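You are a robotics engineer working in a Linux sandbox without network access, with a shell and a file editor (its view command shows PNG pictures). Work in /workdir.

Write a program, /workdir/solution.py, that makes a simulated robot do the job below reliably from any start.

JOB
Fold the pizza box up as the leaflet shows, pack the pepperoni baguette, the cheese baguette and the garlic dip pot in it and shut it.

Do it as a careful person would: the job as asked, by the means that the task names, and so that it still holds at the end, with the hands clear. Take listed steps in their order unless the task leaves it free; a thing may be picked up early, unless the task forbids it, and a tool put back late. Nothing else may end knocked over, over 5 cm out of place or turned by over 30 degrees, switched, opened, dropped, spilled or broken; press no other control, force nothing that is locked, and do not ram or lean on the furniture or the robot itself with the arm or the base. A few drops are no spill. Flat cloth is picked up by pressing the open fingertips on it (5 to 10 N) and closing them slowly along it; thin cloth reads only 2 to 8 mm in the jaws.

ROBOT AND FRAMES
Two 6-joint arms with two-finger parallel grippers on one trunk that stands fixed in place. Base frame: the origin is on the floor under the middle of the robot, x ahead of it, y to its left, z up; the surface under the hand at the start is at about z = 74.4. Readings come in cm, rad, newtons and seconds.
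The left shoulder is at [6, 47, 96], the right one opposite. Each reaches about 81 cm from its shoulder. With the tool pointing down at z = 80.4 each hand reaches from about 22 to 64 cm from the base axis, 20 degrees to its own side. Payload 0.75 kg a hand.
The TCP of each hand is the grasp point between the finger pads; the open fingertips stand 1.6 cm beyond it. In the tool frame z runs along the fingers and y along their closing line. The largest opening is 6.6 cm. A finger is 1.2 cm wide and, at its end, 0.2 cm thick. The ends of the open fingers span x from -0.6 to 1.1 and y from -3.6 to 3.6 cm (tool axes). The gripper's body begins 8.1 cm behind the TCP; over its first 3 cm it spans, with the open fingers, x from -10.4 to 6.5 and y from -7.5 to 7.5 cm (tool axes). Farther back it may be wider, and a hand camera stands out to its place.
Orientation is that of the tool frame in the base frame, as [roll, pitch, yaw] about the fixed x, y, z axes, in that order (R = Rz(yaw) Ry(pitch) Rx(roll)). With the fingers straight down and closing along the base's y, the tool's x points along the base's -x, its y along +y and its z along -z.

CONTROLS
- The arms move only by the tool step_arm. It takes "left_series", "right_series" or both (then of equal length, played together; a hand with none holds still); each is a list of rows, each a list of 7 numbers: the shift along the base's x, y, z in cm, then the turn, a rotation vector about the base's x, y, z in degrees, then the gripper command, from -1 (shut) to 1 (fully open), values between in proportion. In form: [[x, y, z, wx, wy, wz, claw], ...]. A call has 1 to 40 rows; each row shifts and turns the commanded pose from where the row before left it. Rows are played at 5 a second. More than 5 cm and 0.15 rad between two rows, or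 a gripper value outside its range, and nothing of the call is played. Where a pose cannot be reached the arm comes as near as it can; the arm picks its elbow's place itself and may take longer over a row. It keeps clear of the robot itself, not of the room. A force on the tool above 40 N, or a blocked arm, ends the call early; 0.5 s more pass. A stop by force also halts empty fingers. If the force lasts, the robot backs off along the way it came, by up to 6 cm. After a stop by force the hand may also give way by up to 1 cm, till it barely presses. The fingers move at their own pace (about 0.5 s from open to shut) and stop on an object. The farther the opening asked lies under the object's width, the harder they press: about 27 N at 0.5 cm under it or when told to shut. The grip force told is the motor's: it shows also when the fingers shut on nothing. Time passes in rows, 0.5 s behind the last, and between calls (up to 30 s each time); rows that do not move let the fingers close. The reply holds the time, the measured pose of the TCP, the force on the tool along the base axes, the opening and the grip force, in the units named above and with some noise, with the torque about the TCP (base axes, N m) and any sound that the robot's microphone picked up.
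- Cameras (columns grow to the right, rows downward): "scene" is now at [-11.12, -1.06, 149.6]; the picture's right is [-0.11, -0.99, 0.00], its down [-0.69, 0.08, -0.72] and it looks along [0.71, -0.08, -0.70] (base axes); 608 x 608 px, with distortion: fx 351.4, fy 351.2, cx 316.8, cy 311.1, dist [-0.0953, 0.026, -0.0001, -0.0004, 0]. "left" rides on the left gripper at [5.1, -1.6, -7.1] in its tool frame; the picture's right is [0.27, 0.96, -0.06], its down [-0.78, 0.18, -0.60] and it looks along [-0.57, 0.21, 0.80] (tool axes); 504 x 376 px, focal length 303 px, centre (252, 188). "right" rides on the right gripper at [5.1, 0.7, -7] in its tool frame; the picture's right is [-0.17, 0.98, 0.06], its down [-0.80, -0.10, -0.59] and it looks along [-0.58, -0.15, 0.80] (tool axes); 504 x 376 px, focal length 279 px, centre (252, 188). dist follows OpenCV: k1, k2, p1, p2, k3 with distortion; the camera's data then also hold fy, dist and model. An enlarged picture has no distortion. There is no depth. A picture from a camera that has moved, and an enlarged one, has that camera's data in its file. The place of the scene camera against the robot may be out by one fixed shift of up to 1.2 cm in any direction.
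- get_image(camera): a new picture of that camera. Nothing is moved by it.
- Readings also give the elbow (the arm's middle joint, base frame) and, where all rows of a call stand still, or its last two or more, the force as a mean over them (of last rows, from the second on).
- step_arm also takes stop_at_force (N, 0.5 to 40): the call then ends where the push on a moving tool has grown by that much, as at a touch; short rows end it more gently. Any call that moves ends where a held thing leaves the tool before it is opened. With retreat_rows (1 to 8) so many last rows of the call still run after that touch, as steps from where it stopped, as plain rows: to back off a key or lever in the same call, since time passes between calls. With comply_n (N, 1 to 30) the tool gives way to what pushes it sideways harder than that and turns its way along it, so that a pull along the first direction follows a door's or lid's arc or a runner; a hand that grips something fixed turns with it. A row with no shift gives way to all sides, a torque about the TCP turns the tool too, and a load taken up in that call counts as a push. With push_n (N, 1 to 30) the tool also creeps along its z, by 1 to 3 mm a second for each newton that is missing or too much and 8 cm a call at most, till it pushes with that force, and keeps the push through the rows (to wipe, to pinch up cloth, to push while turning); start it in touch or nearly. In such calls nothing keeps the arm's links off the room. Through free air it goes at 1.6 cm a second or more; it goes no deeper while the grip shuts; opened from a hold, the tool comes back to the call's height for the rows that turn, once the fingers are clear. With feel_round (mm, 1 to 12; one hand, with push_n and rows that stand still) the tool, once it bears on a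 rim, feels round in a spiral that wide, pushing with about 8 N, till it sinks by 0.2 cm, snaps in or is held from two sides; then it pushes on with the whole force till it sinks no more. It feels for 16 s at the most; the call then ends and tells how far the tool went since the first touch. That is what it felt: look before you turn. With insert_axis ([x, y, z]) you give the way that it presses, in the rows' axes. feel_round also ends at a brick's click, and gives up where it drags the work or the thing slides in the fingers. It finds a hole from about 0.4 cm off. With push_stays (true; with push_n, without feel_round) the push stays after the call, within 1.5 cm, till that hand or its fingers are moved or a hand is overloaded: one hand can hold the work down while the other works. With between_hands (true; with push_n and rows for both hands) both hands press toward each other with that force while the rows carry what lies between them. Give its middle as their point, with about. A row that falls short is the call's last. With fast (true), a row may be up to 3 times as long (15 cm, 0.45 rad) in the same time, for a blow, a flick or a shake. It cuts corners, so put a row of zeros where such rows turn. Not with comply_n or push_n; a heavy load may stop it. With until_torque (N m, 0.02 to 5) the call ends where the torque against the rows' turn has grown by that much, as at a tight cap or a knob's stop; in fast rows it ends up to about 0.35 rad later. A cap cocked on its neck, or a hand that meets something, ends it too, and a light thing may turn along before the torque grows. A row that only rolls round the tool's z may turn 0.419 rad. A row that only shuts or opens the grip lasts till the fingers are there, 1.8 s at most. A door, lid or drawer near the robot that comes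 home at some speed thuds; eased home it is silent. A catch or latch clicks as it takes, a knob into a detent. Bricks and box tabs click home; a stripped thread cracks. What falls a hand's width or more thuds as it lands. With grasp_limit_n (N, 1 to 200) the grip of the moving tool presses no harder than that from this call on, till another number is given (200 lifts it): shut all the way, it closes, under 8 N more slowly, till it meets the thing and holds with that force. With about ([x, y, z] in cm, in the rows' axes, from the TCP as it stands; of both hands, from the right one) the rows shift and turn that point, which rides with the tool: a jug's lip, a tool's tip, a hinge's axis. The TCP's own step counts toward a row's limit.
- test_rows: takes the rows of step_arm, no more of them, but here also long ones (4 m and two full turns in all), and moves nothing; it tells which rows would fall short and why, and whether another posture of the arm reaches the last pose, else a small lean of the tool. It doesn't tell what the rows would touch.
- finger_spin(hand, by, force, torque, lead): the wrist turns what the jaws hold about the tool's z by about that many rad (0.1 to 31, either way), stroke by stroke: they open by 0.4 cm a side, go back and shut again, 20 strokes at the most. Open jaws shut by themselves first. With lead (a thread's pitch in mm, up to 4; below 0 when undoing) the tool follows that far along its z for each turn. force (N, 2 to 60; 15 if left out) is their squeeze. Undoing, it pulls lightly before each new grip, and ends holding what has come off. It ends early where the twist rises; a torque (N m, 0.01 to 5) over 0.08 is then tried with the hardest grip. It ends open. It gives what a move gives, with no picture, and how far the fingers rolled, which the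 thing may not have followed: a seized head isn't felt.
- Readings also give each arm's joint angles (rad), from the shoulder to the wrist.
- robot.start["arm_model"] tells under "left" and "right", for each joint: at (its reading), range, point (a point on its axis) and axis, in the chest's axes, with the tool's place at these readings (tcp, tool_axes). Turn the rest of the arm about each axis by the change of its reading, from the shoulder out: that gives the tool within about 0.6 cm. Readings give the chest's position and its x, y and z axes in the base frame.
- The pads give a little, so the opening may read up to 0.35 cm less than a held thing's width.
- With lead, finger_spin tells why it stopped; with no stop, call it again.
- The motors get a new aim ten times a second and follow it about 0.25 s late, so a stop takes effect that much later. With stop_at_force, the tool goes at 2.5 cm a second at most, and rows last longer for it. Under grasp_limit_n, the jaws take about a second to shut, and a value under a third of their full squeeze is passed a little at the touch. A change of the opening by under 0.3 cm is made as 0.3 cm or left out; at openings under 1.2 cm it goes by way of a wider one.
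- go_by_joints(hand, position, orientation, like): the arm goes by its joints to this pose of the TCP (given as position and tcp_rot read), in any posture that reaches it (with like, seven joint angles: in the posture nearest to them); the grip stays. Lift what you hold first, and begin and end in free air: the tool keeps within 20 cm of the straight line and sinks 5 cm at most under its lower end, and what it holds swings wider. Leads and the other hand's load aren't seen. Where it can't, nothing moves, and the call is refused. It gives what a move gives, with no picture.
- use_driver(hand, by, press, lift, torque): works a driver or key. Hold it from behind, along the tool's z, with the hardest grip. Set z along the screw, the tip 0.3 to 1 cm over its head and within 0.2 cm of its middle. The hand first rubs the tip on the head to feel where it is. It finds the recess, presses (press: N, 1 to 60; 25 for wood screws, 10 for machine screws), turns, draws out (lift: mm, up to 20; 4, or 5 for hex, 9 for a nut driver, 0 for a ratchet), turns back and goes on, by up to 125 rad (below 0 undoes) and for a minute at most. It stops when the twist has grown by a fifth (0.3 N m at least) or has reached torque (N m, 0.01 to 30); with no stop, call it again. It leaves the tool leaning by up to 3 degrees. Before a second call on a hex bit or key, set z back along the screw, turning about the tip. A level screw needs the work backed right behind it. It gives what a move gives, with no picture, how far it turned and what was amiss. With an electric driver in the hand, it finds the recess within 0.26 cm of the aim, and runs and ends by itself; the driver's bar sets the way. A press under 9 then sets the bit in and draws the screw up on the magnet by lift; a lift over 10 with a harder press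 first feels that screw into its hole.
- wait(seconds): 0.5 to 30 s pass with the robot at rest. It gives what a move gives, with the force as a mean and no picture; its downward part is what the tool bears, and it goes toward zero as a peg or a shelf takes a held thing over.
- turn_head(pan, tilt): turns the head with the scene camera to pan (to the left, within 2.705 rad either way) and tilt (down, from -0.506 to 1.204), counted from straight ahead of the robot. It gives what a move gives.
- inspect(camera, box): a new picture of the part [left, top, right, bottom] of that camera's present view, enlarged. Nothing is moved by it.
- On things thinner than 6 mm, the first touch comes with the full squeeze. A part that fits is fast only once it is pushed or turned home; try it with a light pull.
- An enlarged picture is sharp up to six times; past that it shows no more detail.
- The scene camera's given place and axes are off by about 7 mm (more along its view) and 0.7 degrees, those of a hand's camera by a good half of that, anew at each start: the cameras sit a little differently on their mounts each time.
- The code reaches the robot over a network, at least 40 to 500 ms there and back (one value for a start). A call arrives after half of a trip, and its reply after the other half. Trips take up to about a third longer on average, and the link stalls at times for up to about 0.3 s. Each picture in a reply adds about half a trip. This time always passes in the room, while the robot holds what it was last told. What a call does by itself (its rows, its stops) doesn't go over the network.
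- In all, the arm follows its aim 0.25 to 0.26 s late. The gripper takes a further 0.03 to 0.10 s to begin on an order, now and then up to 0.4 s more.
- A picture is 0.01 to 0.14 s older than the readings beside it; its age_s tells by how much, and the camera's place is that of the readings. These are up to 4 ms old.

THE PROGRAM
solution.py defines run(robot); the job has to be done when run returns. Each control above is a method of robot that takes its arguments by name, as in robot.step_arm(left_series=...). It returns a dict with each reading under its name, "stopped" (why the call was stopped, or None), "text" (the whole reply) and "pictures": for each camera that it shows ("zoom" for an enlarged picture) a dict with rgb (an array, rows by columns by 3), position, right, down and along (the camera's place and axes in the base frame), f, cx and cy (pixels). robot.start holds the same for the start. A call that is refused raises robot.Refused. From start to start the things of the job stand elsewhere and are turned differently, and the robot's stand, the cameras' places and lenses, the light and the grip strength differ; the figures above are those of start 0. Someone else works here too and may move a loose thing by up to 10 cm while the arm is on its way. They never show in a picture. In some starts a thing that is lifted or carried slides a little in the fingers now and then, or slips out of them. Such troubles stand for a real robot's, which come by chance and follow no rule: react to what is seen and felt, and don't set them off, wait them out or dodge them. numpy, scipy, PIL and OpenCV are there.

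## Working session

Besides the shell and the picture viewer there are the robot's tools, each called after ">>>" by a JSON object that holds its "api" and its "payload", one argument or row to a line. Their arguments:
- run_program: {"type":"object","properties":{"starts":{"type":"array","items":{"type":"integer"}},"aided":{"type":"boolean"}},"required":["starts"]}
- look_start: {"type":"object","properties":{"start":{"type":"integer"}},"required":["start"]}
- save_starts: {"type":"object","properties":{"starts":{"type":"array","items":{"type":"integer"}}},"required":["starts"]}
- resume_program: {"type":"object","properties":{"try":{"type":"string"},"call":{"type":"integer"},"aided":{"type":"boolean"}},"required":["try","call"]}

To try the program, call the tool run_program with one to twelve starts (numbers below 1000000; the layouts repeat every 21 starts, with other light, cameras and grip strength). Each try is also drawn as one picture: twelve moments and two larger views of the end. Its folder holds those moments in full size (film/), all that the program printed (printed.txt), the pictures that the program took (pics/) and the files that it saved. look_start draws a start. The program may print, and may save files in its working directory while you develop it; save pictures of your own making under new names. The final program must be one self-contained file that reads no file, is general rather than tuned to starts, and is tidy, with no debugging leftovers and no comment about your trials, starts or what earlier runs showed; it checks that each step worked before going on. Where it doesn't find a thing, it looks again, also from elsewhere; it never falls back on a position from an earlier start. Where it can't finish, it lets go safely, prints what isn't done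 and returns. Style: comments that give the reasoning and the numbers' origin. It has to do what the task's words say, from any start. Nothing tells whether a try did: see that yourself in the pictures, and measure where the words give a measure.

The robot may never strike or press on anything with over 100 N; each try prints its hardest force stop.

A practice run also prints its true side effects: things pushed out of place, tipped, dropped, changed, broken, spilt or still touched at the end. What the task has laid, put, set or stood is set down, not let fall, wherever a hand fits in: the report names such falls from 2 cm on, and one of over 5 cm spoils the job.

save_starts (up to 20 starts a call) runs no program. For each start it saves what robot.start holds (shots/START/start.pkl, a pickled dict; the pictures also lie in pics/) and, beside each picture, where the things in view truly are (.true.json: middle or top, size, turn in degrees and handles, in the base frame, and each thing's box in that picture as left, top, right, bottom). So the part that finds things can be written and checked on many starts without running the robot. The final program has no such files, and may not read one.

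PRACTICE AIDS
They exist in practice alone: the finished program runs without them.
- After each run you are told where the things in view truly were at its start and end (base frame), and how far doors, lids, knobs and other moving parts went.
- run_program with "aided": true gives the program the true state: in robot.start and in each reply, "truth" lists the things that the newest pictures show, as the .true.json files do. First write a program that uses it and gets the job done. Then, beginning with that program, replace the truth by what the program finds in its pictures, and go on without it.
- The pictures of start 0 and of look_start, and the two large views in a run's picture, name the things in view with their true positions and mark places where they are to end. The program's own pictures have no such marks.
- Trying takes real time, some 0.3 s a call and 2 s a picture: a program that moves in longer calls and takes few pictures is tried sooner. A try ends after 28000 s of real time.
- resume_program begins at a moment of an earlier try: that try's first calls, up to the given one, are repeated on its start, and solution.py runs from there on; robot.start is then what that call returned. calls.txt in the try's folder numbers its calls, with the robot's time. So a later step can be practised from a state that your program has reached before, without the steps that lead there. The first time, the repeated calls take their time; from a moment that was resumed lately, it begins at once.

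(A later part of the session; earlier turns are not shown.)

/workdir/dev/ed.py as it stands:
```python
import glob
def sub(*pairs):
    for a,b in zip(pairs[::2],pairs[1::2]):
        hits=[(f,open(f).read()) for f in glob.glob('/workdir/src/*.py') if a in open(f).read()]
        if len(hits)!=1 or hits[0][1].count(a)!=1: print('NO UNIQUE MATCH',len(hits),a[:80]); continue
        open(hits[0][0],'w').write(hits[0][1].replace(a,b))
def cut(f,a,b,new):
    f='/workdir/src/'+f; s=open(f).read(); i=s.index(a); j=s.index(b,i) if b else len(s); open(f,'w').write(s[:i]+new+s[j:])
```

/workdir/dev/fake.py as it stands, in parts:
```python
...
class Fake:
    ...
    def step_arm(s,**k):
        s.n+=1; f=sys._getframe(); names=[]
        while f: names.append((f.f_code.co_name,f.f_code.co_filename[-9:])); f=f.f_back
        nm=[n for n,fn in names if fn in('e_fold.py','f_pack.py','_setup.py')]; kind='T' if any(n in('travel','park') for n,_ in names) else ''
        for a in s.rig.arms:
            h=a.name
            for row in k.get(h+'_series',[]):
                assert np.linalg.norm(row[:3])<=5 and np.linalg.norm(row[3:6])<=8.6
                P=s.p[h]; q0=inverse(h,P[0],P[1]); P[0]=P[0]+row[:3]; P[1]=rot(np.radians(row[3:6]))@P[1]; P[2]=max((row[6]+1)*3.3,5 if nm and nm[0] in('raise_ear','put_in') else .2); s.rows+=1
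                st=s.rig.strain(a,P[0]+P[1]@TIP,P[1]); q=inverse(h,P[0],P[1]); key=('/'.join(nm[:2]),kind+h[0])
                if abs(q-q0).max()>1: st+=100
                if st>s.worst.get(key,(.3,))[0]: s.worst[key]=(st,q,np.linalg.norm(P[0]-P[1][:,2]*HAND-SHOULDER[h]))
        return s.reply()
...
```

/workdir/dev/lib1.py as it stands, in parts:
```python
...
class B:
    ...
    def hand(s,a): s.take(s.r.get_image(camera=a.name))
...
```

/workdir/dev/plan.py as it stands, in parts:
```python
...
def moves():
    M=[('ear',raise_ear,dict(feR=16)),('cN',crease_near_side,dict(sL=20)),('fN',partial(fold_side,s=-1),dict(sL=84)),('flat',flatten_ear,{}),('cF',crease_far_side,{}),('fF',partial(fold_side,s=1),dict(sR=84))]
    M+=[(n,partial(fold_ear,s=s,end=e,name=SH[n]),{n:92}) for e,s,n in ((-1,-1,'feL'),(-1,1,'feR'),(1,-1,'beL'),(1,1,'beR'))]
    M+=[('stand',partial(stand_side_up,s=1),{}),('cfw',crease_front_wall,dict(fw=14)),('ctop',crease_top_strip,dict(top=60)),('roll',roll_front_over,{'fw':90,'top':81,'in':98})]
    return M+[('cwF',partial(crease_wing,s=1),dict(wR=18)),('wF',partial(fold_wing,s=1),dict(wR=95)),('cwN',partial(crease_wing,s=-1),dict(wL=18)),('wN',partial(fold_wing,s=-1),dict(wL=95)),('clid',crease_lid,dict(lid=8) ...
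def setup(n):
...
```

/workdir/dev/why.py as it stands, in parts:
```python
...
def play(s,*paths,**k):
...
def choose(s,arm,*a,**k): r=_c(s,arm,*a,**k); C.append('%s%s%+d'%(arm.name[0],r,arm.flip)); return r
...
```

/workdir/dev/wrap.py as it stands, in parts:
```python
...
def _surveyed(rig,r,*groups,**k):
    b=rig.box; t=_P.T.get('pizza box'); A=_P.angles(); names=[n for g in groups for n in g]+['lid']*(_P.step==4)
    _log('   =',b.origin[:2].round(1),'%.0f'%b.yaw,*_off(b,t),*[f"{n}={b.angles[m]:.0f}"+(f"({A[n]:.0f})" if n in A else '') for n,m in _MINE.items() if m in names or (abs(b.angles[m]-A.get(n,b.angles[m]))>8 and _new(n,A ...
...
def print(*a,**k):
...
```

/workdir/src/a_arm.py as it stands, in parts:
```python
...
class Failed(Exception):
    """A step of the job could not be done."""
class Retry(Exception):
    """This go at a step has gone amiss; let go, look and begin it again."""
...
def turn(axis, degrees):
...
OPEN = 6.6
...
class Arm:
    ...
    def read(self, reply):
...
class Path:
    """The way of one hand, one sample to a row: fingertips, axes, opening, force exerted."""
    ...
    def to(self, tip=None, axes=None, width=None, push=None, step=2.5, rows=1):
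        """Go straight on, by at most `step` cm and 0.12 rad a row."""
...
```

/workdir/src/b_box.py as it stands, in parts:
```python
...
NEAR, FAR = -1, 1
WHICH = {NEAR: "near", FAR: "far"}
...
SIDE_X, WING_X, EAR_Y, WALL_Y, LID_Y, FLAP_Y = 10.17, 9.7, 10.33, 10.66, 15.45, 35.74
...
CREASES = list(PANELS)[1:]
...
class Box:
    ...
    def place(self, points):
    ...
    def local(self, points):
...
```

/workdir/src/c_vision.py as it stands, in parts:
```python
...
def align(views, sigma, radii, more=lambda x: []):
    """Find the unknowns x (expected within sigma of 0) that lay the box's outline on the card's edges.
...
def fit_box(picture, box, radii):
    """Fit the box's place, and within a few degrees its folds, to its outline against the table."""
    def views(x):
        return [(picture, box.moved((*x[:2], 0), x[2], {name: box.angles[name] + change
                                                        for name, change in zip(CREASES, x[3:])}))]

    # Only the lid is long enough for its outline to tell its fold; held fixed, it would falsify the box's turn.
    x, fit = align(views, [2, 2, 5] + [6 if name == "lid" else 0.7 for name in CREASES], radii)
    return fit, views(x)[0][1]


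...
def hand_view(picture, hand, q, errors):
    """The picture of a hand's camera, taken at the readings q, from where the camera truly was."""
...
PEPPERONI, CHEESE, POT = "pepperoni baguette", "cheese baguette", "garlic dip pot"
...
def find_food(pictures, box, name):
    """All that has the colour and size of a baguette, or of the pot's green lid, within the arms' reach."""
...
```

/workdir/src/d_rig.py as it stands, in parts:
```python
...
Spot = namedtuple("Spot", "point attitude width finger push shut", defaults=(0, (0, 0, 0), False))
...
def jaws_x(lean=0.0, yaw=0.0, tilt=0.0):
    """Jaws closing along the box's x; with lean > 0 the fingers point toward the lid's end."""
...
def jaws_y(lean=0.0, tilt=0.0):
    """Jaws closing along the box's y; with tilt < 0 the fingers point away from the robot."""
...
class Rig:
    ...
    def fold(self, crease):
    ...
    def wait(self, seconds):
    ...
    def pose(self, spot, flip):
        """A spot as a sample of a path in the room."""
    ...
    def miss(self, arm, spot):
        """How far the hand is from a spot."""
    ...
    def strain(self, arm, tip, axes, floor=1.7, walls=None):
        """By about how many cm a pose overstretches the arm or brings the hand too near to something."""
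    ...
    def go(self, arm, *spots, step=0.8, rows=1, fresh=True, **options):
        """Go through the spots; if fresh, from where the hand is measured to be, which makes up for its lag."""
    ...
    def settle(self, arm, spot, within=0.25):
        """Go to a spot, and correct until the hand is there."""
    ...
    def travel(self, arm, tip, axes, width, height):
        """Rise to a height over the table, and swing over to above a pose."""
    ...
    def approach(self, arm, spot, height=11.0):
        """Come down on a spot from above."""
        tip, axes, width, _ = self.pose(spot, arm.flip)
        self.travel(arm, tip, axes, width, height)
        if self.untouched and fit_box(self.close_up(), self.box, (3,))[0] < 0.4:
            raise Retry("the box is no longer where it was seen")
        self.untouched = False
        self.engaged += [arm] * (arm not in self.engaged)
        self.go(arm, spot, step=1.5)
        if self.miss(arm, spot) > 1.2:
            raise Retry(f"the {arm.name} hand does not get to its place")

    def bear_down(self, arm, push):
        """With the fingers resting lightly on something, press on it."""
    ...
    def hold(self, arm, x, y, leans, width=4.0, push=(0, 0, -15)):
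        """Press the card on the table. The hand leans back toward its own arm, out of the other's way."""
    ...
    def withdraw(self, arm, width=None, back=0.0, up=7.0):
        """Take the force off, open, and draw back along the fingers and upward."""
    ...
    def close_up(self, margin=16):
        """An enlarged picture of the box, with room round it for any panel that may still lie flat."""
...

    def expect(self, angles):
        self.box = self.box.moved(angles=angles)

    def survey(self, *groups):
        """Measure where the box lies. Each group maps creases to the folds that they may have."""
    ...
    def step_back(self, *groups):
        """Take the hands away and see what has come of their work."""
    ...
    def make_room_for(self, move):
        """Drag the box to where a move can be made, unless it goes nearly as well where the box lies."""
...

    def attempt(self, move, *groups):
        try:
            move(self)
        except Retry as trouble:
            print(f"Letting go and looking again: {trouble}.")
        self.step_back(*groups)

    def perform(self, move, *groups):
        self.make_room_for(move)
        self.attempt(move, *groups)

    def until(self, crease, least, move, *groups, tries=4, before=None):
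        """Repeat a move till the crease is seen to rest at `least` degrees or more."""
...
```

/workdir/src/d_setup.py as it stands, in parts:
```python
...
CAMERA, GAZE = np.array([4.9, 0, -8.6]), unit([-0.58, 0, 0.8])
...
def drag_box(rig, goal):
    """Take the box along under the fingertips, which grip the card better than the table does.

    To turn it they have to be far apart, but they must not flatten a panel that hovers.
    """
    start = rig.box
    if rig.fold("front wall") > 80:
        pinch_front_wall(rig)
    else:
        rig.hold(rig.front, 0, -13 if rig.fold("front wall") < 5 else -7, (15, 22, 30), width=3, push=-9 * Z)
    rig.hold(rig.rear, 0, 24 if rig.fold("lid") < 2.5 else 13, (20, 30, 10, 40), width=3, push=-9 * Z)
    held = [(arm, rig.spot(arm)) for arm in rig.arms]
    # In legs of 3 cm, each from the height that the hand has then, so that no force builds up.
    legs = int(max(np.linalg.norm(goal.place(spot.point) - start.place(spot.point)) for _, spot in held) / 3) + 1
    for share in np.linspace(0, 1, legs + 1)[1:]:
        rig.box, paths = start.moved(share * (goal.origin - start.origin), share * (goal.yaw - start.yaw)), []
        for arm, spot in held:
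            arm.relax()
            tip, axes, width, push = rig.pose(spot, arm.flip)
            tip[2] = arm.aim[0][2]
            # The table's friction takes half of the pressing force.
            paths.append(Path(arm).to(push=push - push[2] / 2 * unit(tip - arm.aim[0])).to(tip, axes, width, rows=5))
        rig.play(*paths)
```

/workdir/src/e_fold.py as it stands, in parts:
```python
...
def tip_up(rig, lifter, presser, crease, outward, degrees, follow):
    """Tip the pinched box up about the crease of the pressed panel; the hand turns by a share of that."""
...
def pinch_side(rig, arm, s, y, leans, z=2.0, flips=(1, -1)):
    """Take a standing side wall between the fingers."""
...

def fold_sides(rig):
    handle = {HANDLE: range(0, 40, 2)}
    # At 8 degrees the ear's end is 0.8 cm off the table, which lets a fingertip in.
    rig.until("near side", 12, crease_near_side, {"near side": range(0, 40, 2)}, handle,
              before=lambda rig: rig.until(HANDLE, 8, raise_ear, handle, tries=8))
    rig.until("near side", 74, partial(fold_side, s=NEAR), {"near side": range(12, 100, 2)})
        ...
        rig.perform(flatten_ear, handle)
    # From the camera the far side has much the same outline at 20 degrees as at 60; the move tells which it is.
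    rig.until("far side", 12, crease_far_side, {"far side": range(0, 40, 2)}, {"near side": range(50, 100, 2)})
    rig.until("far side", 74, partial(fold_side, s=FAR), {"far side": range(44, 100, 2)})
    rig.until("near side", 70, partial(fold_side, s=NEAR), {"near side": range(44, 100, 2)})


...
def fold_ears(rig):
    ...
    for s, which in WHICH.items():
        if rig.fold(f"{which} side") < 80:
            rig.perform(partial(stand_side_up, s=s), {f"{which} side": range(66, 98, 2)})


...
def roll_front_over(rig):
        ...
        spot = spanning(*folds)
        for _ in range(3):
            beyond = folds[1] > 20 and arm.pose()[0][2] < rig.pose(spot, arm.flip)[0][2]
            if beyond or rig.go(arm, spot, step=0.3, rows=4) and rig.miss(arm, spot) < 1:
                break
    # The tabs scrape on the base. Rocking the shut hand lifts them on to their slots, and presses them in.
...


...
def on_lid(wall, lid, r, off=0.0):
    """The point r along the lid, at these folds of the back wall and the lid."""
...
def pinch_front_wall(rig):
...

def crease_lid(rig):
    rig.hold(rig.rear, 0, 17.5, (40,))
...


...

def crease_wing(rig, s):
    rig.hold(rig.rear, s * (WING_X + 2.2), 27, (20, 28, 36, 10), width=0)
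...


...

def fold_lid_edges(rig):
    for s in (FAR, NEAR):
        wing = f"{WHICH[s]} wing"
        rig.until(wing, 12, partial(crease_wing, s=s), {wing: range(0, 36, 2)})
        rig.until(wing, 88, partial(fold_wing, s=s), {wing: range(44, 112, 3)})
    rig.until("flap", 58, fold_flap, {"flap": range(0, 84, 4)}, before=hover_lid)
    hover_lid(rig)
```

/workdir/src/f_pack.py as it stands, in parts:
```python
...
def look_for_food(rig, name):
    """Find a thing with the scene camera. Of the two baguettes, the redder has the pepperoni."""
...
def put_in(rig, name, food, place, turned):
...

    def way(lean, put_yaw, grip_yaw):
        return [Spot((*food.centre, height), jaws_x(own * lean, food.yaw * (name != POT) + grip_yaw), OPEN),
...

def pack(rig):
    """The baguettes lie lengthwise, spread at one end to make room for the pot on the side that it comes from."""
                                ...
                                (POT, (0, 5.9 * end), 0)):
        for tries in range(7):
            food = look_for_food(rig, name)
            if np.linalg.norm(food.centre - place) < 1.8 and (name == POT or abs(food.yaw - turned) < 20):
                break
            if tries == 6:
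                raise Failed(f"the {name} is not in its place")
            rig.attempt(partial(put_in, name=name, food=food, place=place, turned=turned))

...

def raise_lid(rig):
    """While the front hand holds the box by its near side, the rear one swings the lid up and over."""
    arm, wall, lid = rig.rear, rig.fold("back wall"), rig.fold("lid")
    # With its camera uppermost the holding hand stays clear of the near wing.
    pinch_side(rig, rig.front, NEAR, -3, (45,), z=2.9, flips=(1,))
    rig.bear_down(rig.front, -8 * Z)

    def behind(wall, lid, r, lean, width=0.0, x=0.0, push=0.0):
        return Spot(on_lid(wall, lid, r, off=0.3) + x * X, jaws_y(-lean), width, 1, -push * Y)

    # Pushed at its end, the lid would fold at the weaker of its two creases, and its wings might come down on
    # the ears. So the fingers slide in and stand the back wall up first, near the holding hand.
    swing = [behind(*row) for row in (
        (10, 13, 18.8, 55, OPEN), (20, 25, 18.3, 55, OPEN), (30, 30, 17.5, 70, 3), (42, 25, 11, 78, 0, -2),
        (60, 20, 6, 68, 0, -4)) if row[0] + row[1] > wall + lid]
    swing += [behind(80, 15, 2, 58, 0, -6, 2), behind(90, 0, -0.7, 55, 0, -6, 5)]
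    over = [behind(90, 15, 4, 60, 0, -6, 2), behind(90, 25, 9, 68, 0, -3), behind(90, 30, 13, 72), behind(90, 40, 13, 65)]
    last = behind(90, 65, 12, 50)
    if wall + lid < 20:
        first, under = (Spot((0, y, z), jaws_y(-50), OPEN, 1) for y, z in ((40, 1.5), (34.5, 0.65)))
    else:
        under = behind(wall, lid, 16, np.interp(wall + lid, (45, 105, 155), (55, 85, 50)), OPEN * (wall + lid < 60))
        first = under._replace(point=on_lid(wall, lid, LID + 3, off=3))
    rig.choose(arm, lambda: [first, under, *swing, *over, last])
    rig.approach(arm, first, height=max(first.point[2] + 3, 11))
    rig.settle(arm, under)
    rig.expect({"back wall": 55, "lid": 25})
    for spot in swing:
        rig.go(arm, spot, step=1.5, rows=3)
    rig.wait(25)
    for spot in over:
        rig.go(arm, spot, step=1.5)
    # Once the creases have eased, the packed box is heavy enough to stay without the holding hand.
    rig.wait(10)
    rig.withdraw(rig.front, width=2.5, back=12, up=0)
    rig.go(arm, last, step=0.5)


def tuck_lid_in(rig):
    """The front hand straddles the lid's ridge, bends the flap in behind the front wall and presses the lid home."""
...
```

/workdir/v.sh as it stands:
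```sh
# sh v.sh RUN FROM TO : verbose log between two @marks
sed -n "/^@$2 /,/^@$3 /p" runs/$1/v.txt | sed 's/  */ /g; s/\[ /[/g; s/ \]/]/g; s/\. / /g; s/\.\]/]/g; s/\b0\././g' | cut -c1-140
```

```bash
cd /workdir; python3 lg.py 058 | sed 's/drag_box [-0-9.,]* /D/g' | cut -c1-1000
```

```text
## 058_start12 
  food 39,48:4.8/0.54 68,-45:4.9/0.87 72,-34:4.8/0.50 =(48,-3,19) cal l 7 0.97 = cal r 7 0.99 @56 D=(43,-11,2) = cal l 14 0.96 = cal r 14 0.90 
  @125 raise_ear = feR=14(14) @143 D=(47,-8,-4) @160 c_near_side = sL=20(20) feR=26(28) @183 f_side -1 =(48,-7,3) sL=56(56) @202 f_side -1 = sL=82(82) @220 flatten_ear = feR=8(8) @230 c_far_side = sL=82(82) sR=17(19) @248 D=(42,-11,-1) @265 f_side 1 = sR=86(84) feR=8(-3) 
  @284 f_ear -1 -1 = sL=82(82) feL=92(92) @305 f_ear 1 -1 = sR=81(76) feR=92(92) @326 f_ear -1 1 = sL=82(82) beL=92(92) @347 f_ear 1 1 = sR=81(78) beR=96(95) 
  @368 D=(42,-5,-4) @385 c_front_wall = fw=9(12) @403 c_top_strip = fw=16(18) top=64(62) @426 roll_front_over !444 STOP-r-force !452 click, click =(41,-5,-5) fw=90(89) top=60(83) in=40(96) 
  @457 c_wing 1 = lid=-0(0) wR=12(16) @475 D=(42,-13,-0) lid=-1(-0) @492 f_wing 1 = lid=-0(0) wR=98(96) @512 D=(44,-17,0) lid=-0(-0) @528 c_wing -1 = lid=-0(0) wL=18(18) @546 f_wing -1 = lid=0(0) wL=86(87) @566 f_wing -1 =(44,-18,-1) lid=0(-0) wL=95(96) @584 c_lid = lid=11(10) @602 f_flap = lid=6(7) flap=71(68) 
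  @623 D=(42,-8,0) @644 put_in pepperoni (([26.3, -37.6]), 67, 4.9) -8.0 = @670 put_in cheese (([30.3, -26.6]), 65, 4.8) 8.0 chose put_in r [30, 0, 180] 1 strain 0.7 !688 STOP-r-force # RETRY right hand does not get to its place. =(40,-4,-3) top=81(95) in=97(84) @695 put_in cheese (([-2.6, -3.3]), 12, 5.5) 8.0 = @720 put_in garlic dip pot (([-2.7, 52.5]), -47, 4.7) 0 = 
  @744 close_lid !761 STOP-l-force !763 STOP-l-force !765 STOP-l-force !767 STOP-l-force !770 STOP-l-force !783 STOP-l-force # RETRY left hand does not get to its place. =(47,3,43) beL=92(169) beR=97(169) bw=16(-0) lid=81(120) flap=69(-61) @790 D# RETRY left hand does not get to its place. !800 REACH-r the arm is s = beL=92(104) @802 D!808 STOP-l-force !809 STOP-l-force # RETRY left hand does not get to its place. !812 REACH-r the arm is s = POSERR [-0.22 0.34] bw=13(0) flap=69(-78) @814 D!822 STOP-l-force # RETRY left hand does not get to its place. !825 REACH-r the arm is s = POSERR [-0.22 0.26] @827 D!834 STOP-l-force # RETRY left hand does not get to its place. !837 REACH-r the arm is s = POSERR [-0.22 0.31] @838 close_lid chose raise_lid l [] -1 strain 3.2 !848 STOP-l-force # RETRY left hand does not get to its place. !852 REACH-l joint 4 at i = bw=48(5) lid=11(71) @854 D!861 STOP-l-force !862 STOP-l-force # RETRY left hand does not get to its place. !865 REACH-r the arm is s = bw
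## 058_start15 
  food 64,44:4.3/0.35 58,-39:6.2/0.60 50,-31:5.1/0.95 =(49,0,13) cal l 7 0.96 = cal r 7 1.00 @56 D=(42,-1,-4) @76 D=(39,-3,-11) = cal l 14 0.96 = cal r 14 0.99 
  @142 raise_ear = feR=12(14) @161 D=(37,-3,-13) @176 D=(45,1,2) @195 D= @210 c_near_side = sL=22(22) feR=26(26) @234 f_side -1 =(46,2,8) sL=62(70) @253 f_side -1 = sL=80(81) @271 flatten_ear = feR=6(8) @281 c_far_side = sL=80(81) sR=15(16) @300 D=(42,1,-1) @317 f_side 1 = sR=88(87) feR=6(-3) beR=1(-12) 
  @337 f_ear -1 -1 = sL=66(81) feL=96(92) @358 f_ear 1 -1 = sL=66(81) sR=82(80) feR=92(91) @379 f_ear -1 1 = sL=82(81) beL=96(92) @400 f_ear 1 1 = sR=81(79) beR=92(92) 
  @421 c_front_wall =(40,0,-3) fw=9(12) @439 c_top_strip = fw=16(18) top=64(60) @461 roll_front_over !485 STOP-r-force !488 click, click = fw=90(90) top=60(81) in=60(98) 
  @493 c_wing 1 =(41,-1,-4) lid=0(0) wR=14(17) @511 D=(39,-9,3) lid=0(0) @529 f_wing 1 = lid=0(-0) wR=98(96) @548 D=(42,-1,-12) lid=0(0) @567 c_wing -1 = lid=0(0) wL=18(17) @586 D=(41,-10,-0) lid=-0(-0) @604 f_wing -1 = lid=-0(0) wL=89(91) @624 c_lid =(41,-10,-3) lid=9(10) @642 f_flap = lid=3(6) flap=68(67) @660 D=(39,-13,8) lid=8(8) @676 c_lid = lid=12(12) 
  @700 put_in pepperoni (([8.6, -21.4]), 23, 5.1) -8.0 = @725 put_in cheese (([15.7, -29.1]), -53, 6.2) 8.0 = @751 put_in garlic dip pot (([32.1, 53.7]), -80, 4.3) 0 = 
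  @776 close_lid !789 STOP-l-held !791 STOP-l-force !793 STOP-l-force !795 STOP-l-force !797 STOP-l-force !800 STOP-l-force !813 STOP-l-force # RETRY left hand does not get to its place. =(46,-5,54) beL=96(172) beR=92(169) bw=16(-0) lid=66(121) wL=89(98) flap=68(-87) @820 D# RETRY left hand does not get to its place. = beL=96(111) lid=72(94) flap=68(-61) @832 D# RETRY left hand does not get to its place. = beL=96(123) flap=68(-71) @844 D!852 STOP-l-force !856 STOP-l-force !857 STOP-l-force !858 STOP-l-force =(44,-11,16) bw=13(24) lid=59(87) flap=68(-51) @863 close_lid chose tuck_lid_in r [] 1 strain 0.6 = POSERR [-1.16 3.89] beR=92(103) bw=72(9) lid=1(73) flap=89(-62) @909 D# RETRY right hand has not got the card. =(45,-15,16) bw=72(9) lid=-9(73) @919 D!926 STOP-l-force # RETRY left hand does not get to its place. = flap=89(-70) @931 D# RETRY left hand does not get to its place. = @943 D# RETRY left hand does not get to its place. = @954 close_lid = POSERR [-1.29 4.02] bw=72(9) lid=1(7
## 058_start2 
  food 48,30:4.6/0.42 33,-53:5.3/0.36 29,-46:5.1/0.74 =(42,-14,3) cal l 7 0.98 = cal r 7 1.00 
  @56 raise_ear = feR=14(14) @74 c_near_side = sL=25(24) feR=26(27) @97 f_side -1 = sL=80(79) @116 flatten_ear = feR=8(8) @126 D=(40,-11,8) @142 c_far_side = sL=80(80) sR=17(22) @161 f_side 1 = sR=83(82) 
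  @180 f_ear -1 -1 = sL=78(80) feL=96(94) @201 f_ear 1 -1 = sR=77(75) feR=92(92) @222 f_ear -1 1 = sL=94(94) beL=80(152) @243 f_ear 1 1 = sL=94(80) sR=81(77) beL=80(94) beR=96(93) 
  @264 D=(39,-11,7) @279 D=(40,-4,15) @296 c_front_wall = fw=13(14) @314 c_top_strip = fw=19(19) top=63(61) @337 roll_front_over !355 STOP-r-force !358 STOP-r-force !361 STOP-r-force !368 STOP-r-force !372 click, click = sR=78(89) fw=90(90) top=60(81) in=60(98) 
  @377 D=(39,-5,16) lid=0(-0) @392 c_wing 1 = lid=1(-0) wR=7(17) @410 c_wing 1 =(40,-6,14) lid=1(2) wR=10(17) @428 c_wing 1 = lid=1(2) wR=10(17) @446 c_wing 1 =(41,-8,13) lid=2(4) wR=10(17) # Stopped: the far wing stays at 10 degrees Not done: folding the lid's wings and flap, packing, shutting the box. END 463 t=1206 sL=91 sR=89 feL=90 feR=90 beL=94 beR=93 fw=90 top=81 in=98 bw=7 lid=4 wL=-0 wR=17 flap=0
## 058_start3 
  food 35,31:4.5/0.65 22,62:3.5/0.04 35,-56:5.5/1.00 34,-48:5.3/0.54 =(34,-20,4) cal l 7 0.91 = cal r 7 0.81 
  @58 raise_ear = feR=12(13) @76 D=(40,-16,-2) @94 c_near_side = sL=24(24) feR=24(27) @117 f_side -1 = sL=82(83) @136 flatten_ear = feR=8(8) @146 D=(41,-13,4) @162 c_far_side = sL=84(83) sR=19(21) @180 f_side 1 = sR=84(84) feR=8(-3) 
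  @199 f_ear -1 -1 = sL=82(81) feL=92(92) @220 f_ear 1 -1 = sR=82(82) feR=92(93) @242 f_ear -1 1 = sL=82(82) beL=92(92) @263 D=(40,-13,7) @278 f_ear 1 1 = sR=78(77) beR=92(93) @299 stand_side_up 1 = sR=85(84) 
  @314 D=(40,-12,-12) @331 c_front_wall = fw=11(12) @349 c_top_strip =(39,-12,-12) fw=16(17) top=63(61) @371 D=(42,-13,6) @387 roll_front_over !405 STOP-r-held !412 STOP-r-force !416 click, click = fw=90(90) top=81(81) in=20(98) 
  @421 c_wing 1 = lid=0(-2) wR=14(16) @439 f_wing 1 = lid=-1(-2) wR=92(92) @459 D=(43,-15,-2) lid=-1(-1) @475 c_wing -1 = lid=-0(-2) wL=16(16) @493 D=(41,-17,-0) lid=-1(-2) @509 f_wing -1 =(41,-18,-3) lid=-0(-1) wL=62(54) @529 f_wing -1 = lid=-0(-1) wL=92(93) @548 c_lid = lid=12(9) @566 f_flap = lid=7(6) flap=44(42) @584 f_flap = lid=6(5) flap=68(66) 
  @605 D=(40,-11,-0) @625 put_in pepperoni (([-4.7, -46.1]), -70, 5.4) -8.0 = @651 put_in cheese (([-5.2, -37.8]), -90, 5.2) 8.0 = @675 put_in garlic dip pot (([-4.8, 42.2]), -56, 4.5) 0 = 
  @700 close_lid !714 STOP-l-force !716 STOP-l-force !718 STOP-l-force !720 STOP-l-force !723 STOP-l-force chose tuck_lid_in r [] 1 strain 0.6 !736 STOP-l-force # RETRY left hand does not get to its place. =(46,-2,42) POSERR [0.41 -0.22] beL=92(170) beR=93(171) bw=0(-0) lid=86(120) flap=67(-87) @742 D!751 STOP-l-force =(43,-10,-4) beL=92(125) bw=1(12) lid=83(97) flap=67(-66) @762 close_lid chose tuck_lid_in r [] 1 strain 0.6 =(43,-14,-3) beL=92(103) beR=93(104) bw=48(9) lid=18(73) @805 close_lid =(42,-18,-3) bw=48(9) lid=19(74) flap=89(-62) # Stopped: the lid does not stay shut Not done: shutting the box. END 849 t=2033 sL=89 sR=89 feL=90 feR=90 beL=103 beR=103 fw=89 top=83 in=96 bw=9 lid=74 wL=93 wR=92 flap=-62
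```

```bash
cd /workdir && for s in 3 15; do n=$(grep -m1 close_lid runs/058_start$s/log.txt | cut -d' ' -f1 | tr -d @); echo "## $s"; sh v.sh 058_start$s $n 99999 | sed -n '8,20p'; done
```

```text
## 3
 chose raise_lid l [] 1 strain .0
 709 raise_lid l [0 40 1.5] e [0 -0 .2] F [-6 1 5] w6.6
 710 raise_lid l [0 34.5 .6] e [.1 0 -.2] F [-7 3 5] w6.6
 711 raise_lid l [0 32.8 8.1] e [-.1 0 .1] F [0 0 -8] w6.6 bw=9 lid=15
 712 raise_lid l [0 28.3 14.5] e [.3 -.1 -.2] F [5 0 -7] w6.6 bw=19 lid=26
 713 raise_lid l [0 23.8 17.6] e [.8 .6 .4] F [-2 4 7] w3.1 bw=0 lid=63 flap=4 y=-110
 ! 714 raise_lid stopped stopped in row 6 (left hand): the force on the tool passed its limit at 43 N (the rea
 715 raise_lid l [-2 18.8 13.4] e [3.3 3.7 3.9] F [7 0 -4] w1.6 flap=-46 x=418 y=-119 yaw=-3
 ! 716 raise_lid stopped stopped in row 5 (left hand): the force on the tool passed its limit at 41 N (the rea
 717 raise_lid l [-4 14.4 10.2] e [6.8 7.6 7.3] F [1 2 1] w1.5 bw=4 lid=59 flap=-43 x=423 y=-128 yaw=-5
 ! 718 raise_lid stopped stopped in row 6 (left hand): the force on the tool passed its limit at 49 N (the rea
 719 raise_lid l [-6 11.6 6.9] e [10.2 9.5 10.6] F [2 1 2] w1.4 bw=5 lid=57 flap=-40 x=426 y=-137 yaw=-7
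 ! 720 raise_lid stopped stopped in row 7 (left hand): the force on the tool passed its limit at 51 N (the rea
## 15
 chose raise_lid l [] 1 strain .0
 785 raise_lid l [0 40 1.5] e [-.1 -.1 .2] F [-4 1 6] w6.6 lid=9
 786 raise_lid l [0 34.5 .6] e [0 0 -.1] F [-5 4 5] w6.6
 787 raise_lid l [0 32.8 8.1] e [-0 .1 .1] F [3 -2 -8] w6.6 bw=4 lid=20
 788 raise_lid l [0 28.3 14.5] e [.3 -0 -.4] F [3 0 -9] w6.6 bw=12 lid=33
 ! 789 raise_lid stopped stopped in row 3 (left hand): the held thing left the tool; the commanded pose is now
 790 raise_lid l [0 23.8 17.6] e [.6 .3 .1] F [0 1 1] w2.9 bw=2 lid=61 flap=-9 y=-144
 ! 791 raise_lid stopped stopped in row 6 (left hand): the force on the tool passed its limit at 40 N (the rea
 792 raise_lid l [-2 18.8 13.4] e [3 2.3 5.3] F [4 0 -1] w1.8 bw=-0 lid=71 flap=-52 x=393 y=-147 yaw=6
 ! 793 raise_lid stopped stopped in row 5 (left hand): the force on the tool passed its limit at 40 N (the rea
 794 raise_lid l [-4 14.4 10.2] e [5.1 4.1 8.9] F [5 -3 -4] w2.3 lid=78 flap=-60 y=-149
 ! 795 raise_lid stopped stopped in row 6 (left hand): the force on the tool passed its limit at 40 N (the rea
 796 raise_lid l [-6 11.6 6.9] e [7 4.2 12.5] F [2 -1 -1] w2.8 lid=85 flap=-67 x=395
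```

```bash
cd /workdir; sh v.sh 058_start12 670 695 | cut -c1-130; for a in "12 426 457" "15 461 493" "3 387 421" "2 337 377"; do sh v.sh 058_start$a | sed 's/roll_front_o //; s/roll_front_over stopped stopped in row//; s/the force on the tool passed its limit//; s/ r \[0/ [/' | awk '/\[ -11 4.1\]/{p=1} p' | grep -v '^@\|^ =' | cut -c1-95; echo; done
```

```text
@670 t=1709 put_in cheese baguette (array([30.3, -26.6]), 65, 4.8) 8.0
 chose put_in r [30, 0, 180] 1 strain .7
 675 put_in r [29.8 -26.6 3.8] e [.1 -.1 .5] F [1 0 3] w6.6
 676 put_in r [29.8 -26.6 3.1] e [-0 -.1 -0] F [-21 -6 2] w6.6
 677 put_in r [29.8 -26.6 .8] e [.1 .3 .3] F [-9 -2 5] w6.6
 678 put_in r [29.8 -26.6 .8] e [-.1 .3 -0] F [-21 -4 5] w6.6
 679 put_in r [29.8 -26.6 .8] e [-.1 -.1 -0] F [26 8 -7] w6.6
 682 put_in r [29.8 -26.6 7] e [0 .1 -.5] F [5 1 -8] w4.8
 685 put_in r [-4.3 -1.6 7] e [-0 -0 .1] F [9 6 -6] w4.8 x=394 y=-47 yaw=-2
 686 put_in r [-4.3 -1.6 .8] e [.2 1.1 1.6] F [-4 -2 19] w4.7 top=92 in=87
 687 put_in r [-4.3 -1.6 .8] e [-.4 1.1 1.1] F [-2 6 33] w4.7 top=95 in=84 bw=-2 tilt=7
 ! 688 put_in stopped stopped in row 3 (right hand): the force on the tool passed its limit at 43 N (the re
 688 put_in r [-4.3 -1.6 .8] e [-.5 1.2 1.1] F [0 0 1] w4.5
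 # Letting go and looking again: the right hand does not get to its place.
 = [39.6 -4.4] -3 top=81(95) in=97(84) p737
@695 t=1760 put_in cheese baguette (array([-2.6, -3.3]), 12, 5.5) 8.0
 440 [ -11 4.1] e [.1 .1 .1] F [0 -2 -4] w4.9 sR=80 feL=100 feR=106 fw=91 top=61 in=5
 441 [ -11 4.1] e [.1 -0 0] F [-4 -6 5] w4.9 sL=87 sR=87 feR=110 top=78 in=9
 442 [ -11 4.1] e [.1 .2 .4] F [-6 -13 11] w4.5 sL=90 sR=92 top=86 in=14
 443 [ -11 3.2] e [.1 .4 1.3] F [-3 -9 30] w4.5 in=15
 ! 444  5 (right hand):  at 43 N (the re
 445 [ -11 3.2] e [.1 .4 1.1] F [2 2 1] w4.5 feR=108 top=84 in=19
 446 [ -11 3.2] e [.1 .4 1.1] F [-7 -10 18] w4.4
 447 [ -11 2.4] e [0 -.2 -.4] F [1 3 4] w3.6 feL=90 feR=90 fw=88 top=98 in=45
 448 [ -11 1.8] e [-0 .1 -.3] F [10 12 0] w3.0 in=53
 449 [ -11 1.5] e [-0 .1 -0] F [8 12 0] w2.4 in=61
 450 [ -10.4 1.3] e [-.1 .2 .3] F [8 10 0] w1.2 sR=89 top=72 in=102
 451 [ -10.4 1.2] e [-.1 .1 .3] F [7 10 0] w1.1 top=70 in=109
 ! 452 roll_front_over heard click, click
 452 [ -10.4 1] e [-0 -0 .4] F [-12 -11 27] w0.8 fw=90 top=83 in=98

 475 [ -11 4.1] e [.1 0 0] F [-2 -4 0] w4.9 sL=82 sR=81 feL=99 feR=102 fw=89 top=63 in=3
 476 [ -11 4.1] e [.1 .1 .2] F [-5 -8 4] w5.0 sL=86 sR=86 feL=104 feR=107 fw=91 top=76 in=6
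 477 [ -11 4.1] e [.1 .3 .4] F [-6 -13 10] w4.6 sL=90 sR=91 top=85 in=12
 478 [ -11 3.2] e [.1 .4 .9] F [-6 -10 20] w4.5 in=16
 479 [ -11 3.2] e [.1 .4 .7] F [1 -1 26] w4.5 feR=106 in=20
 480 [ -11 2.4] e [-1 -.7 -2.1] F [0 0 7] w3.8 feL=90 feR=90 fw=89 top=97 in=56
 481 [ -10.4 1.3] e [-1.2 -.1 -.9] F [8 15 -13] w0.8 sL=88 top=71 in=109
 482 [ -10.4 1.2] e [-1.2 -0 -.7] F [5 14 -17] w1.0 top=70
 483 [ -10.4 1] e [-.3 .1 -.4] F [-16 -11 -5] w0.8 top=74 in=107 x=408 y=-9 yaw=-1
 484 [ -10.4 1] e [-.1 .1 -.4] F [-12 -7 -4] w0.9 fw=90 top=76 in=104
 ! 485  4 (right hand):  at 40 N (the re
 486 [ -10.4 1.3] e [-.4 .1 -.8] F [-7 -8 0] w0.8 sR=89
 487 [ -10.4 1.2] e [-.6 .1 -.7] F [12 18 -12] w1.0 top=75 x=406
 ! 488 roll_front_over heard click, click
 488 [ -10.4 1] e [-.7 -.1 -.5] F [-11 -9 3] w0.8 top=81 in=99 x=404 y=-11

 401 [ -11 4.1] e [-.1 .2 -.1] F [0 -3 -6] w4.9 feL=99 feR=98 fw=91 top=66 in=3
 402 [ -11 4.1] e [-.2 .3 .1] F [-10 -6 3] w4.9 sL=87 sR=87 top=78 in=7
 403 [ -11 4.1] e [-.3 .4 .1] F [-13 -10 7] w4.6 sL=90 sR=90 top=89 in=13
 404 [ -11 3.2] e [-.1 .4 .3] F [0 -1 13] w4.4 feL=97 top=93 in=21
 ! 405  5 (right hand): the held thing left the tool; the commanded pose is no
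 406 [ -11 2.4] e [-.1 .3 -.2] F [0 0 0] w3.5 feL=93 feR=93 top=99 in=38
 407 [ -11 1.8] e [-.1 .3 .1] F [0 1 8] w2.9 in=49
 408 [ -11 1.5] e [-.1 .3 .1] F [2 4 9] w2.4 in=57
 409 [ -10.4 1.3] e [-.1 .7 .4] F [10 9 -2] w2.1 feL=90 feR=90 fw=89 top=97 in=62
 410 [ -10.4 1.2] e [-.1 .7 .5] F [4 9 10] w2.0
 411 [ -10.4 1] e [-0 .8 .5] F [-19 0 33] w2.1 in=64
 ! 412  3 (right hand):  at 40 N (the re
 413 [ -10.4 1] e [.1 .7 .5] F [9 4 2] w2.0 sL=89 sR=89 top=87 in=76
 414 [ -10.4 1.3] e [.1 .3 .3] F [12 5 -9] w1.1 top=70 in=106
 415 [ -10.4 1.2] e [.1 .3 .4] F [10 5 -1] w1.1 in=108
 ! 416 roll_front_over heard click, click
 416 [ -10.4 1] e [.1 .2 .4] F [-12 -4 20] w0.9 top=81 in=100

 351 [ -11 4.1] e [0 .2 .1] F [2 -1 -5] w4.9 sR=79 feL=104 feR=108 fw=91 top=63
 352 [ -11 4.1] e [-0 .2 .3] F [-9 -6 8] w4.9 sL=85 sR=84 feL=109 feR=113 top=73 in=10
 353 [ -11 4.1] e [-0 .3 .6] F [-13 -11 14] w4.5 sL=90 sR=91 feL=111 top=82 in=15
 354 [ -11 3.2] e [0 .5 1.3] F [-1 -4 34] w4.5 in=18
 ! 355  3 (right hand):  at 48 N (the re
 356 [ -11 3.2] e [0 .5 1.3] F [-1 -2 1] w4.5 feL=109 top=81 in=20
 357 [ -11 3.2] e [0 .5 1.2] F [-10 -7 19] w4.5
 ! 358  8 (right hand):  at 41 N (the re
 359 [ -11 2.4] e [.3 .6 1.9] F [3 2 1] w4.5 feL=105 feR=106 fw=89 top=83
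 360 [ -11 2.4] e [.3 .5 1.8] F [-10 -5 25] w4.1 top=82 in=25 y=-41
 ! 361  7 (right hand):  at 40 N (the re
 362 [ -11 2.4] e [.4 .4 1.7] F [4 2 0] w4.3 feL=102 feR=102 in=30 y=-43
 363 [ -11 1.8] e [.2 .1 .4] F [3 1 8] w2.9 feL=90 feR=90 top=97 in=49
 364 [ -11 1.5] e [.1 .1 .1] F [1 1 10] w2.2 in=61
 365 [ -10.4 1.3] e [.1 .6 .5] F [15 8 -3] w2.0 top=96 in=63
 366 [ -10.4 1.2] e [.1 .5 .6] F [12 7 3] w2.0 top=94 in=66
 367 [ -10.4 1] e [.1 .6 .6] F [-15 -3 29] w2.0
 ! 368  4 (right hand):  at 40 N (the re
 369 [ -10.4 1] e [.2 .5 .6] F [8 4 2] w1.8 sL=89 sR=89 top=81 in=85 x=404
 370 [ -10.4 1.3] e [.3 .1 .4] F [12 5 -5] w0.9 top=71 in=110
 371 [ -10.4 1.2] e [.3 .2 .5] F [11 3 -4] w1.1
 ! 372 roll_front_over heard click, click
 372 [ -10.4 1] e [.3 .1 .6] F [-11 -6 24] w0.8 top=81 in=100
```

```bash
cd /workdir && python3 - <<'E'
exec(open('dev/ed.py').read())
cut('f_pack.py','def raise_lid(rig):','def tuck_lid_in','''def raise_lid(rig):
    """While the front hand holds the box by its near side, the rear one swings the lid up and over."""
    arm, held = rig.rear, rig.fold("back wall") + rig.fold("lid") < 115
    if held:
        # With its camera uppermost the holding hand stays clear of the near wing.
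        pinch_side(rig, rig.front, NEAR, -3, (45,), z=2.9, flips=(1,))
        rig.bear_down(rig.front, -8 * Z)

    def spots(*places):
        return [Spot(point, jaws_y(-lean), 0) for *point, lean in places]

    def follow(way, seconds):
        for spot in way:
            rig.go(arm, spot, step=1.2, rows=3)
            if rig.miss(arm, spot) > 2:
                raise Retry("something keeps the lid from going up")
        rig.wait(seconds)

    # Pushed at its end, the lid would fold at the weaker of its two creases, and its wings might come down
    # on the ears. So the fingers slide in to 4 cm from the back wall and stand that up first, near the holding hand.
    first, under, *swing = spots((0, 39, 1.5, 50), (0, 34.9, 0.6, 50), (0, 34, 3, 57), (0, 32.5, 6, 66), (0, 28, 8.5, 78),
                                 (-1, 22.5, 8, 78), (-3, 17.8, 6.2, 70), (-5, 15, 7.7, 65), (-5, 12.4, 8.7, 65), (-5, 9.4, 8.8, 65))
    over = spots((*on_lid(90, 25, 9, off=0.3) - 3 * X, 68), (*on_lid(90, 30, 13, off=0.3), 72), (*on_lid(90, 40, 13, off=0.3), 65))
    last = spots((*on_lid(90, 52, 12.5, off=0.3), 58), (*on_lid(90, 65, 12, off=0.3), 50))
    rig.choose(arm, lambda: [first, under, *swing, *over, *last])
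    rig.approach(arm, first)
    rig.settle(arm, under)
    rig.expect({"back wall": 55, "lid": 25})
    follow(swing, 25)
    follow(over, 10)
    # Once the creases have eased, the packed box is heavy enough to stay without the holding hand.
    if held:
        rig.withdraw(rig.front, width=2.5, back=12, up=0)
    follow(last, 0.5)


''')
cut('e_fold.py','def crease_lid(rig):','def crease_wing','''def crease_back_wall(rig):
    rig.hold(rig.rear, 0, 13, (40, 45), width=0)
    pinch_front_wall(rig)
    tip_up(rig, rig.front, rig.rear, (0, WALL_Y), Y, 44, follow=0.9)


def hover_lid(rig):
    """At 4.5 degrees the lid's end is 2 cm off the table, which lets the fingertips in."""
    rig.until("back wall", 4.5, crease_back_wall)


''')
sub('''    # Only the lid is long enough for its outline to tell its fold; held fixed, it would falsify the box's turn.
    x, fit = align(views, [2, 2, 5] + [6 if name == "lid" else 0.7 for name in CREASES], radii)''',
'''    # Only back wall and lid together are long enough for their outline to tell their fold.
    x, fit = align(views, [2, 2, 5] + [6 if name == "back wall" else 0.7 * (name != "lid") for name in CREASES], radii)''',
'''rig.hold(rig.rear, 0, 24 if rig.fold("lid") < 2.5 else 13, (20, 30, 10, 40), width=3, push=-9 * Z)''',
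'''rig.hold(rig.rear, 0, 24 if rig.fold("back wall") < 3 else 9, (20, 30, 10, 40), width=3, push=-9 * Z)''',
'''if rig.fold(f"{which} side") < 80:''','''if rig.fold(f"{which} side") < 82:''')
sub('''6 if name == "back wall" else 0.7 * (name != "lid") for''','''{"back wall": 6, "lid": 0.1}.get(name, 0.7) for''')
cut('f_pack.py','    def way(lean, put_yaw, grip_yaw):','def pack(rig):','''    # The thing's foot passes 1.5 cm over the walls, and over the lid's edges if it comes from that end.
    rim = rig.box.local(walls)
    level = rim[rim[:, 1] < max(food.centre[1], 0) + 15, 2].max() + height + 1.6

    def way(lean, put_yaw, grip_yaw):
        """From the grip to the place. The hand turns only about the upright, so the thing stays level."""
        first, last = (*food.centre, food.yaw * (name != POT) + grip_yaw), (*place, turned - own * put_yaw)
        heights = [height] + 7 * [level] + [1.1 if name == POT else 0.8]
        return [Spot(np.array([x, y, z]), jaws_x(own * lean, yaw), food.width, shut=True)
                for (x, y, yaw), z in zip([first, *np.linspace(first, last, 7), last], heights)]

    yaws = ((0, 15, 30), (0, -30 * own, -60 * own, -90 * own)) if name == POT else ((0,), (0, -180 * np.sign(food.yaw)))
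    chosen = rig.choose(arm, way, (0, 10, 20, 30, 40), *yaws, walls=walls)
    # The hand's camera, from 26 cm, places the thing better, and tells if it has been moved meanwhile.
    tip, axes, *_ = rig.pose(way(*chosen)[0], arm.flip)
    offsets = [axes @ (CAMERA + 26 * GAZE) * share - 12 * Z * (1 - share) for share in (1, 0.75, 0.5)]
    rig.travel(arm, tip - min(offsets, key=lambda offset: rig.strain(arm, tip - offset, axes)), axes, OPEN, 10)
    picture = hand_view(rig.picture(arm.name), arm.name, arm.q, arm.errors)
    seen = [other for other in find_food([picture], rig.box, name) if np.linalg.norm(other.centre - food.centre) < 2.5]
    if not seen:
        raise Retry(f"the {name} is no longer where it was seen")
    food = seen[0]._replace(yaw=food.yaw + (seen[0].yaw - food.yaw + 90) % 180 - 90)
    grip, lifted, *carry, put = way(*chosen)
    grip = grip._replace(width=OPEN, shut=False)
    rig.approach(arm, grip._replace(point=grip.point + 3 * Z), height=level + 1)
    rig.settle(arm, grip._replace(point=grip.point + 2.2 * Z), 0.15)
    rig.settle(arm, grip, 0.15)
    rig.play(Path(arm).to(width=0).to(rows=5), grasp_limit_n=4)
    # So gentle a grip may take seconds to get going, and shuts slowly.
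    for _ in range(10):
        opening = arm.opening
        rig.wait(1)
        if opening < OPEN - 0.5 and abs(arm.opening - opening) < 0.05:
            break
    for spots, step in (([lifted], 1), (carry, 2.5)):
        if arm.opening < 2.5 or not rig.go(arm, *spots, step=step):
            raise Retry(f"the {name} is not in the fingers")
    if not rig.box_is_there():
        rig.survey()
        rig.go(arm, carry[-1])
    rig.settle(arm, put, 0.15)
    rig.withdraw(arm, width=min(arm.opening + 1.2, OPEN), up=8)


''')
sub('''        for tries in range(7):
            food = look_for_food(rig, name)
            if np.linalg.norm(food.centre - place) < 1.8 and (name == POT or abs(food.yaw - turned) < 20):
                break''','''        set_down = False
        for tries in range(7):
            food = look_for_food(rig, name)
            if set_down and np.linalg.norm(food.centre - place) < 1.8 and (name == POT or abs(food.yaw - turned) < 20):
                break''',
'''            rig.attempt(partial(put_in, name''','''            set_down = rig.attempt(partial(put_in, name''',
'''        if self.untouched and fit_box(self.close_up(), self.box, (3,))[0] < 0.4:''','''        if self.untouched and not self.box_is_there():''',
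'''    def expect(self, angles):''','''    def box_is_there(self):
        return fit_box(self.close_up(), self.box, (3,))[0] > 0.4

    def expect(self, angles):''',
'''    def attempt(self, move, *groups):
        try:
            move(self)
        except Retry as trouble:
            print(f"Letting go and looking again: {trouble}.")
        self.step_back(*groups)
''','''    def attempt(self, move, *groups):
        """Make a move and look; tell whether the move went through to its end."""
        try:
            move(self)
            through = True
        except Retry as trouble:
            print(f"Letting go and looking again: {trouble}.")
            through = False
        self.step_back(*groups)
        return through
''','''        self.make_room_for(move)
        self.attempt(move, *groups)
''','''        self.make_room_for(move)
        return self.attempt(move, *groups)
''',
'''        for _ in range(3):
            if not self.go(arm, spot, step=0.6) or self.miss(arm, spot) < within:
                break
''','''        # More than 1.5 cm is not the arm's lag: something is in the way, and is not to be forced.
        for _ in range(3):
            if not self.go(arm, spot, step=0.6) or not within < self.miss(arm, spot) < 1.5:
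                break
''')
cut('e_fold.py','def fold_lid_edges(rig):','    rig.until("flap", 58','''def fold_lid_edges(rig):
    for s in (FAR, NEAR):
        break_and_fold(rig, f"{WHICH[s]} wing", 88, partial(crease_wing, s=s), partial(fold_wing, s=s))
''')
sub('''def fold_sides(rig):
''','''def break_and_fold(rig, name, least, crease, fold):
    """Bring a flat side or wing to rest at `least` degrees or more."""
    for _ in range(3):
        # From the camera a far panel has much the same outline at 15 degrees as at 70; only the last
        # move tells which it is. So where pushing has come to nothing twice, the crease is broken anew.
        rig.expect({name: 0})
        rig.until(name, 6, crease, {name: range(0, 38, 2)})
        with suppress(Failed):
            return rig.until(name, least, fold, {name: range(44, 112, 2)}, tries=2)
    raise Failed(f"the {name} does not stay up")


def fold_sides(rig):
''','''    # From the camera the far side has much the same outline at 20 degrees as at 60; the move tells which it is.
    rig.until("far side", 12, crease_far_side, {"far side": range(0, 40, 2)}, {"near side": range(50, 100, 2)})
    rig.until("far side", 74, partial(fold_side, s=FAR), {"far side": range(44, 100, 2)})
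    rig.until("near side", 70, partial(fold_side, s=NEAR), {"near side": range(44, 100, 2)})
''','''    break_and_fold(rig, "far side", 74, crease_far_side, partial(fold_side, s=FAR))
''')
E
sed -i "s/\['lid'\]\*(_P.step==4)/['back wall']*(_P.step==4)/" dev/wrap.py
sed -i "s/crease_lid,dict(lid=8)/crease_back_wall,dict(bw=8)/" dev/plan.py
python3 dev/why.py 0 close:42,-11,0 close:42,-7,0 close:42,-15,0 clid:42,-15,0 clid:42,-11,0;  python3 dev/plan.py 0 7 15 11 12
```

```text
close:42,-11,0 4.6 26ms r[45]+1 l[]+1 r[]+1 l[45, 0]-1 l-floor 0.7[ 0 35  1]
close:42,-7,0 4.5 25ms r[45]+1 l[]+1 r[]+1 l[45, 0]-1 l-floor 0.7[ 0 35  1]
close:42,-15,0 2.1 25ms r[45]+1 l[]+1 r[]+1 l[45, 0]-1 l-floor 0.7[ 0 35  1] l-soft 0.2[ 0  0 10] l-reach 0.4[ 0  0 10]
clid:42,-15,0 0.2 18ms l[40, 0]+1 r[0]+1 r-soft 0.2[ 0 -3 16]
clid:42,-11,0 4.3 18ms l[40, 0]+1 r[0]+1 r-soft 0.3[ 0 -3 16] r-reach 2.2[ 0 -3 16] r-q4hi 1.6[ 0 -3 16]
0 47s (41,-10,-7) cN(42,-11,0) cfw(40,-7,-4) wF(40,-13,4) cwN(42,-15,4) close(44,-11,-4)!0.7
7 24s (44,-5,34) ear(39,-7,0) cN(42,-5,4) wF(42,-13,0) cwN(44,-15,4) close!0.7
15 28s (49,-0,13) ear(39,-3,-8) cN(45,-1,4) fF(42,-1,-4) wF(40,-11,4) cwN(44,-5,-12) wN(40,-11,0) close!0.7
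11 41s (36,-10,-14) ear(42,-9,-12) cN(46,-9,-4) cF(45,1,-4) ctop(44,-9,-8) wF(45,-19,4) close(42,-11,-4)!0.7
12 27s (48,-3,19) ear(42,-13,0) cN(46,-9,-4) cF(42,-7,0) cwN(42,-3,-4) wN(42,-13,-4) close!0.7
```

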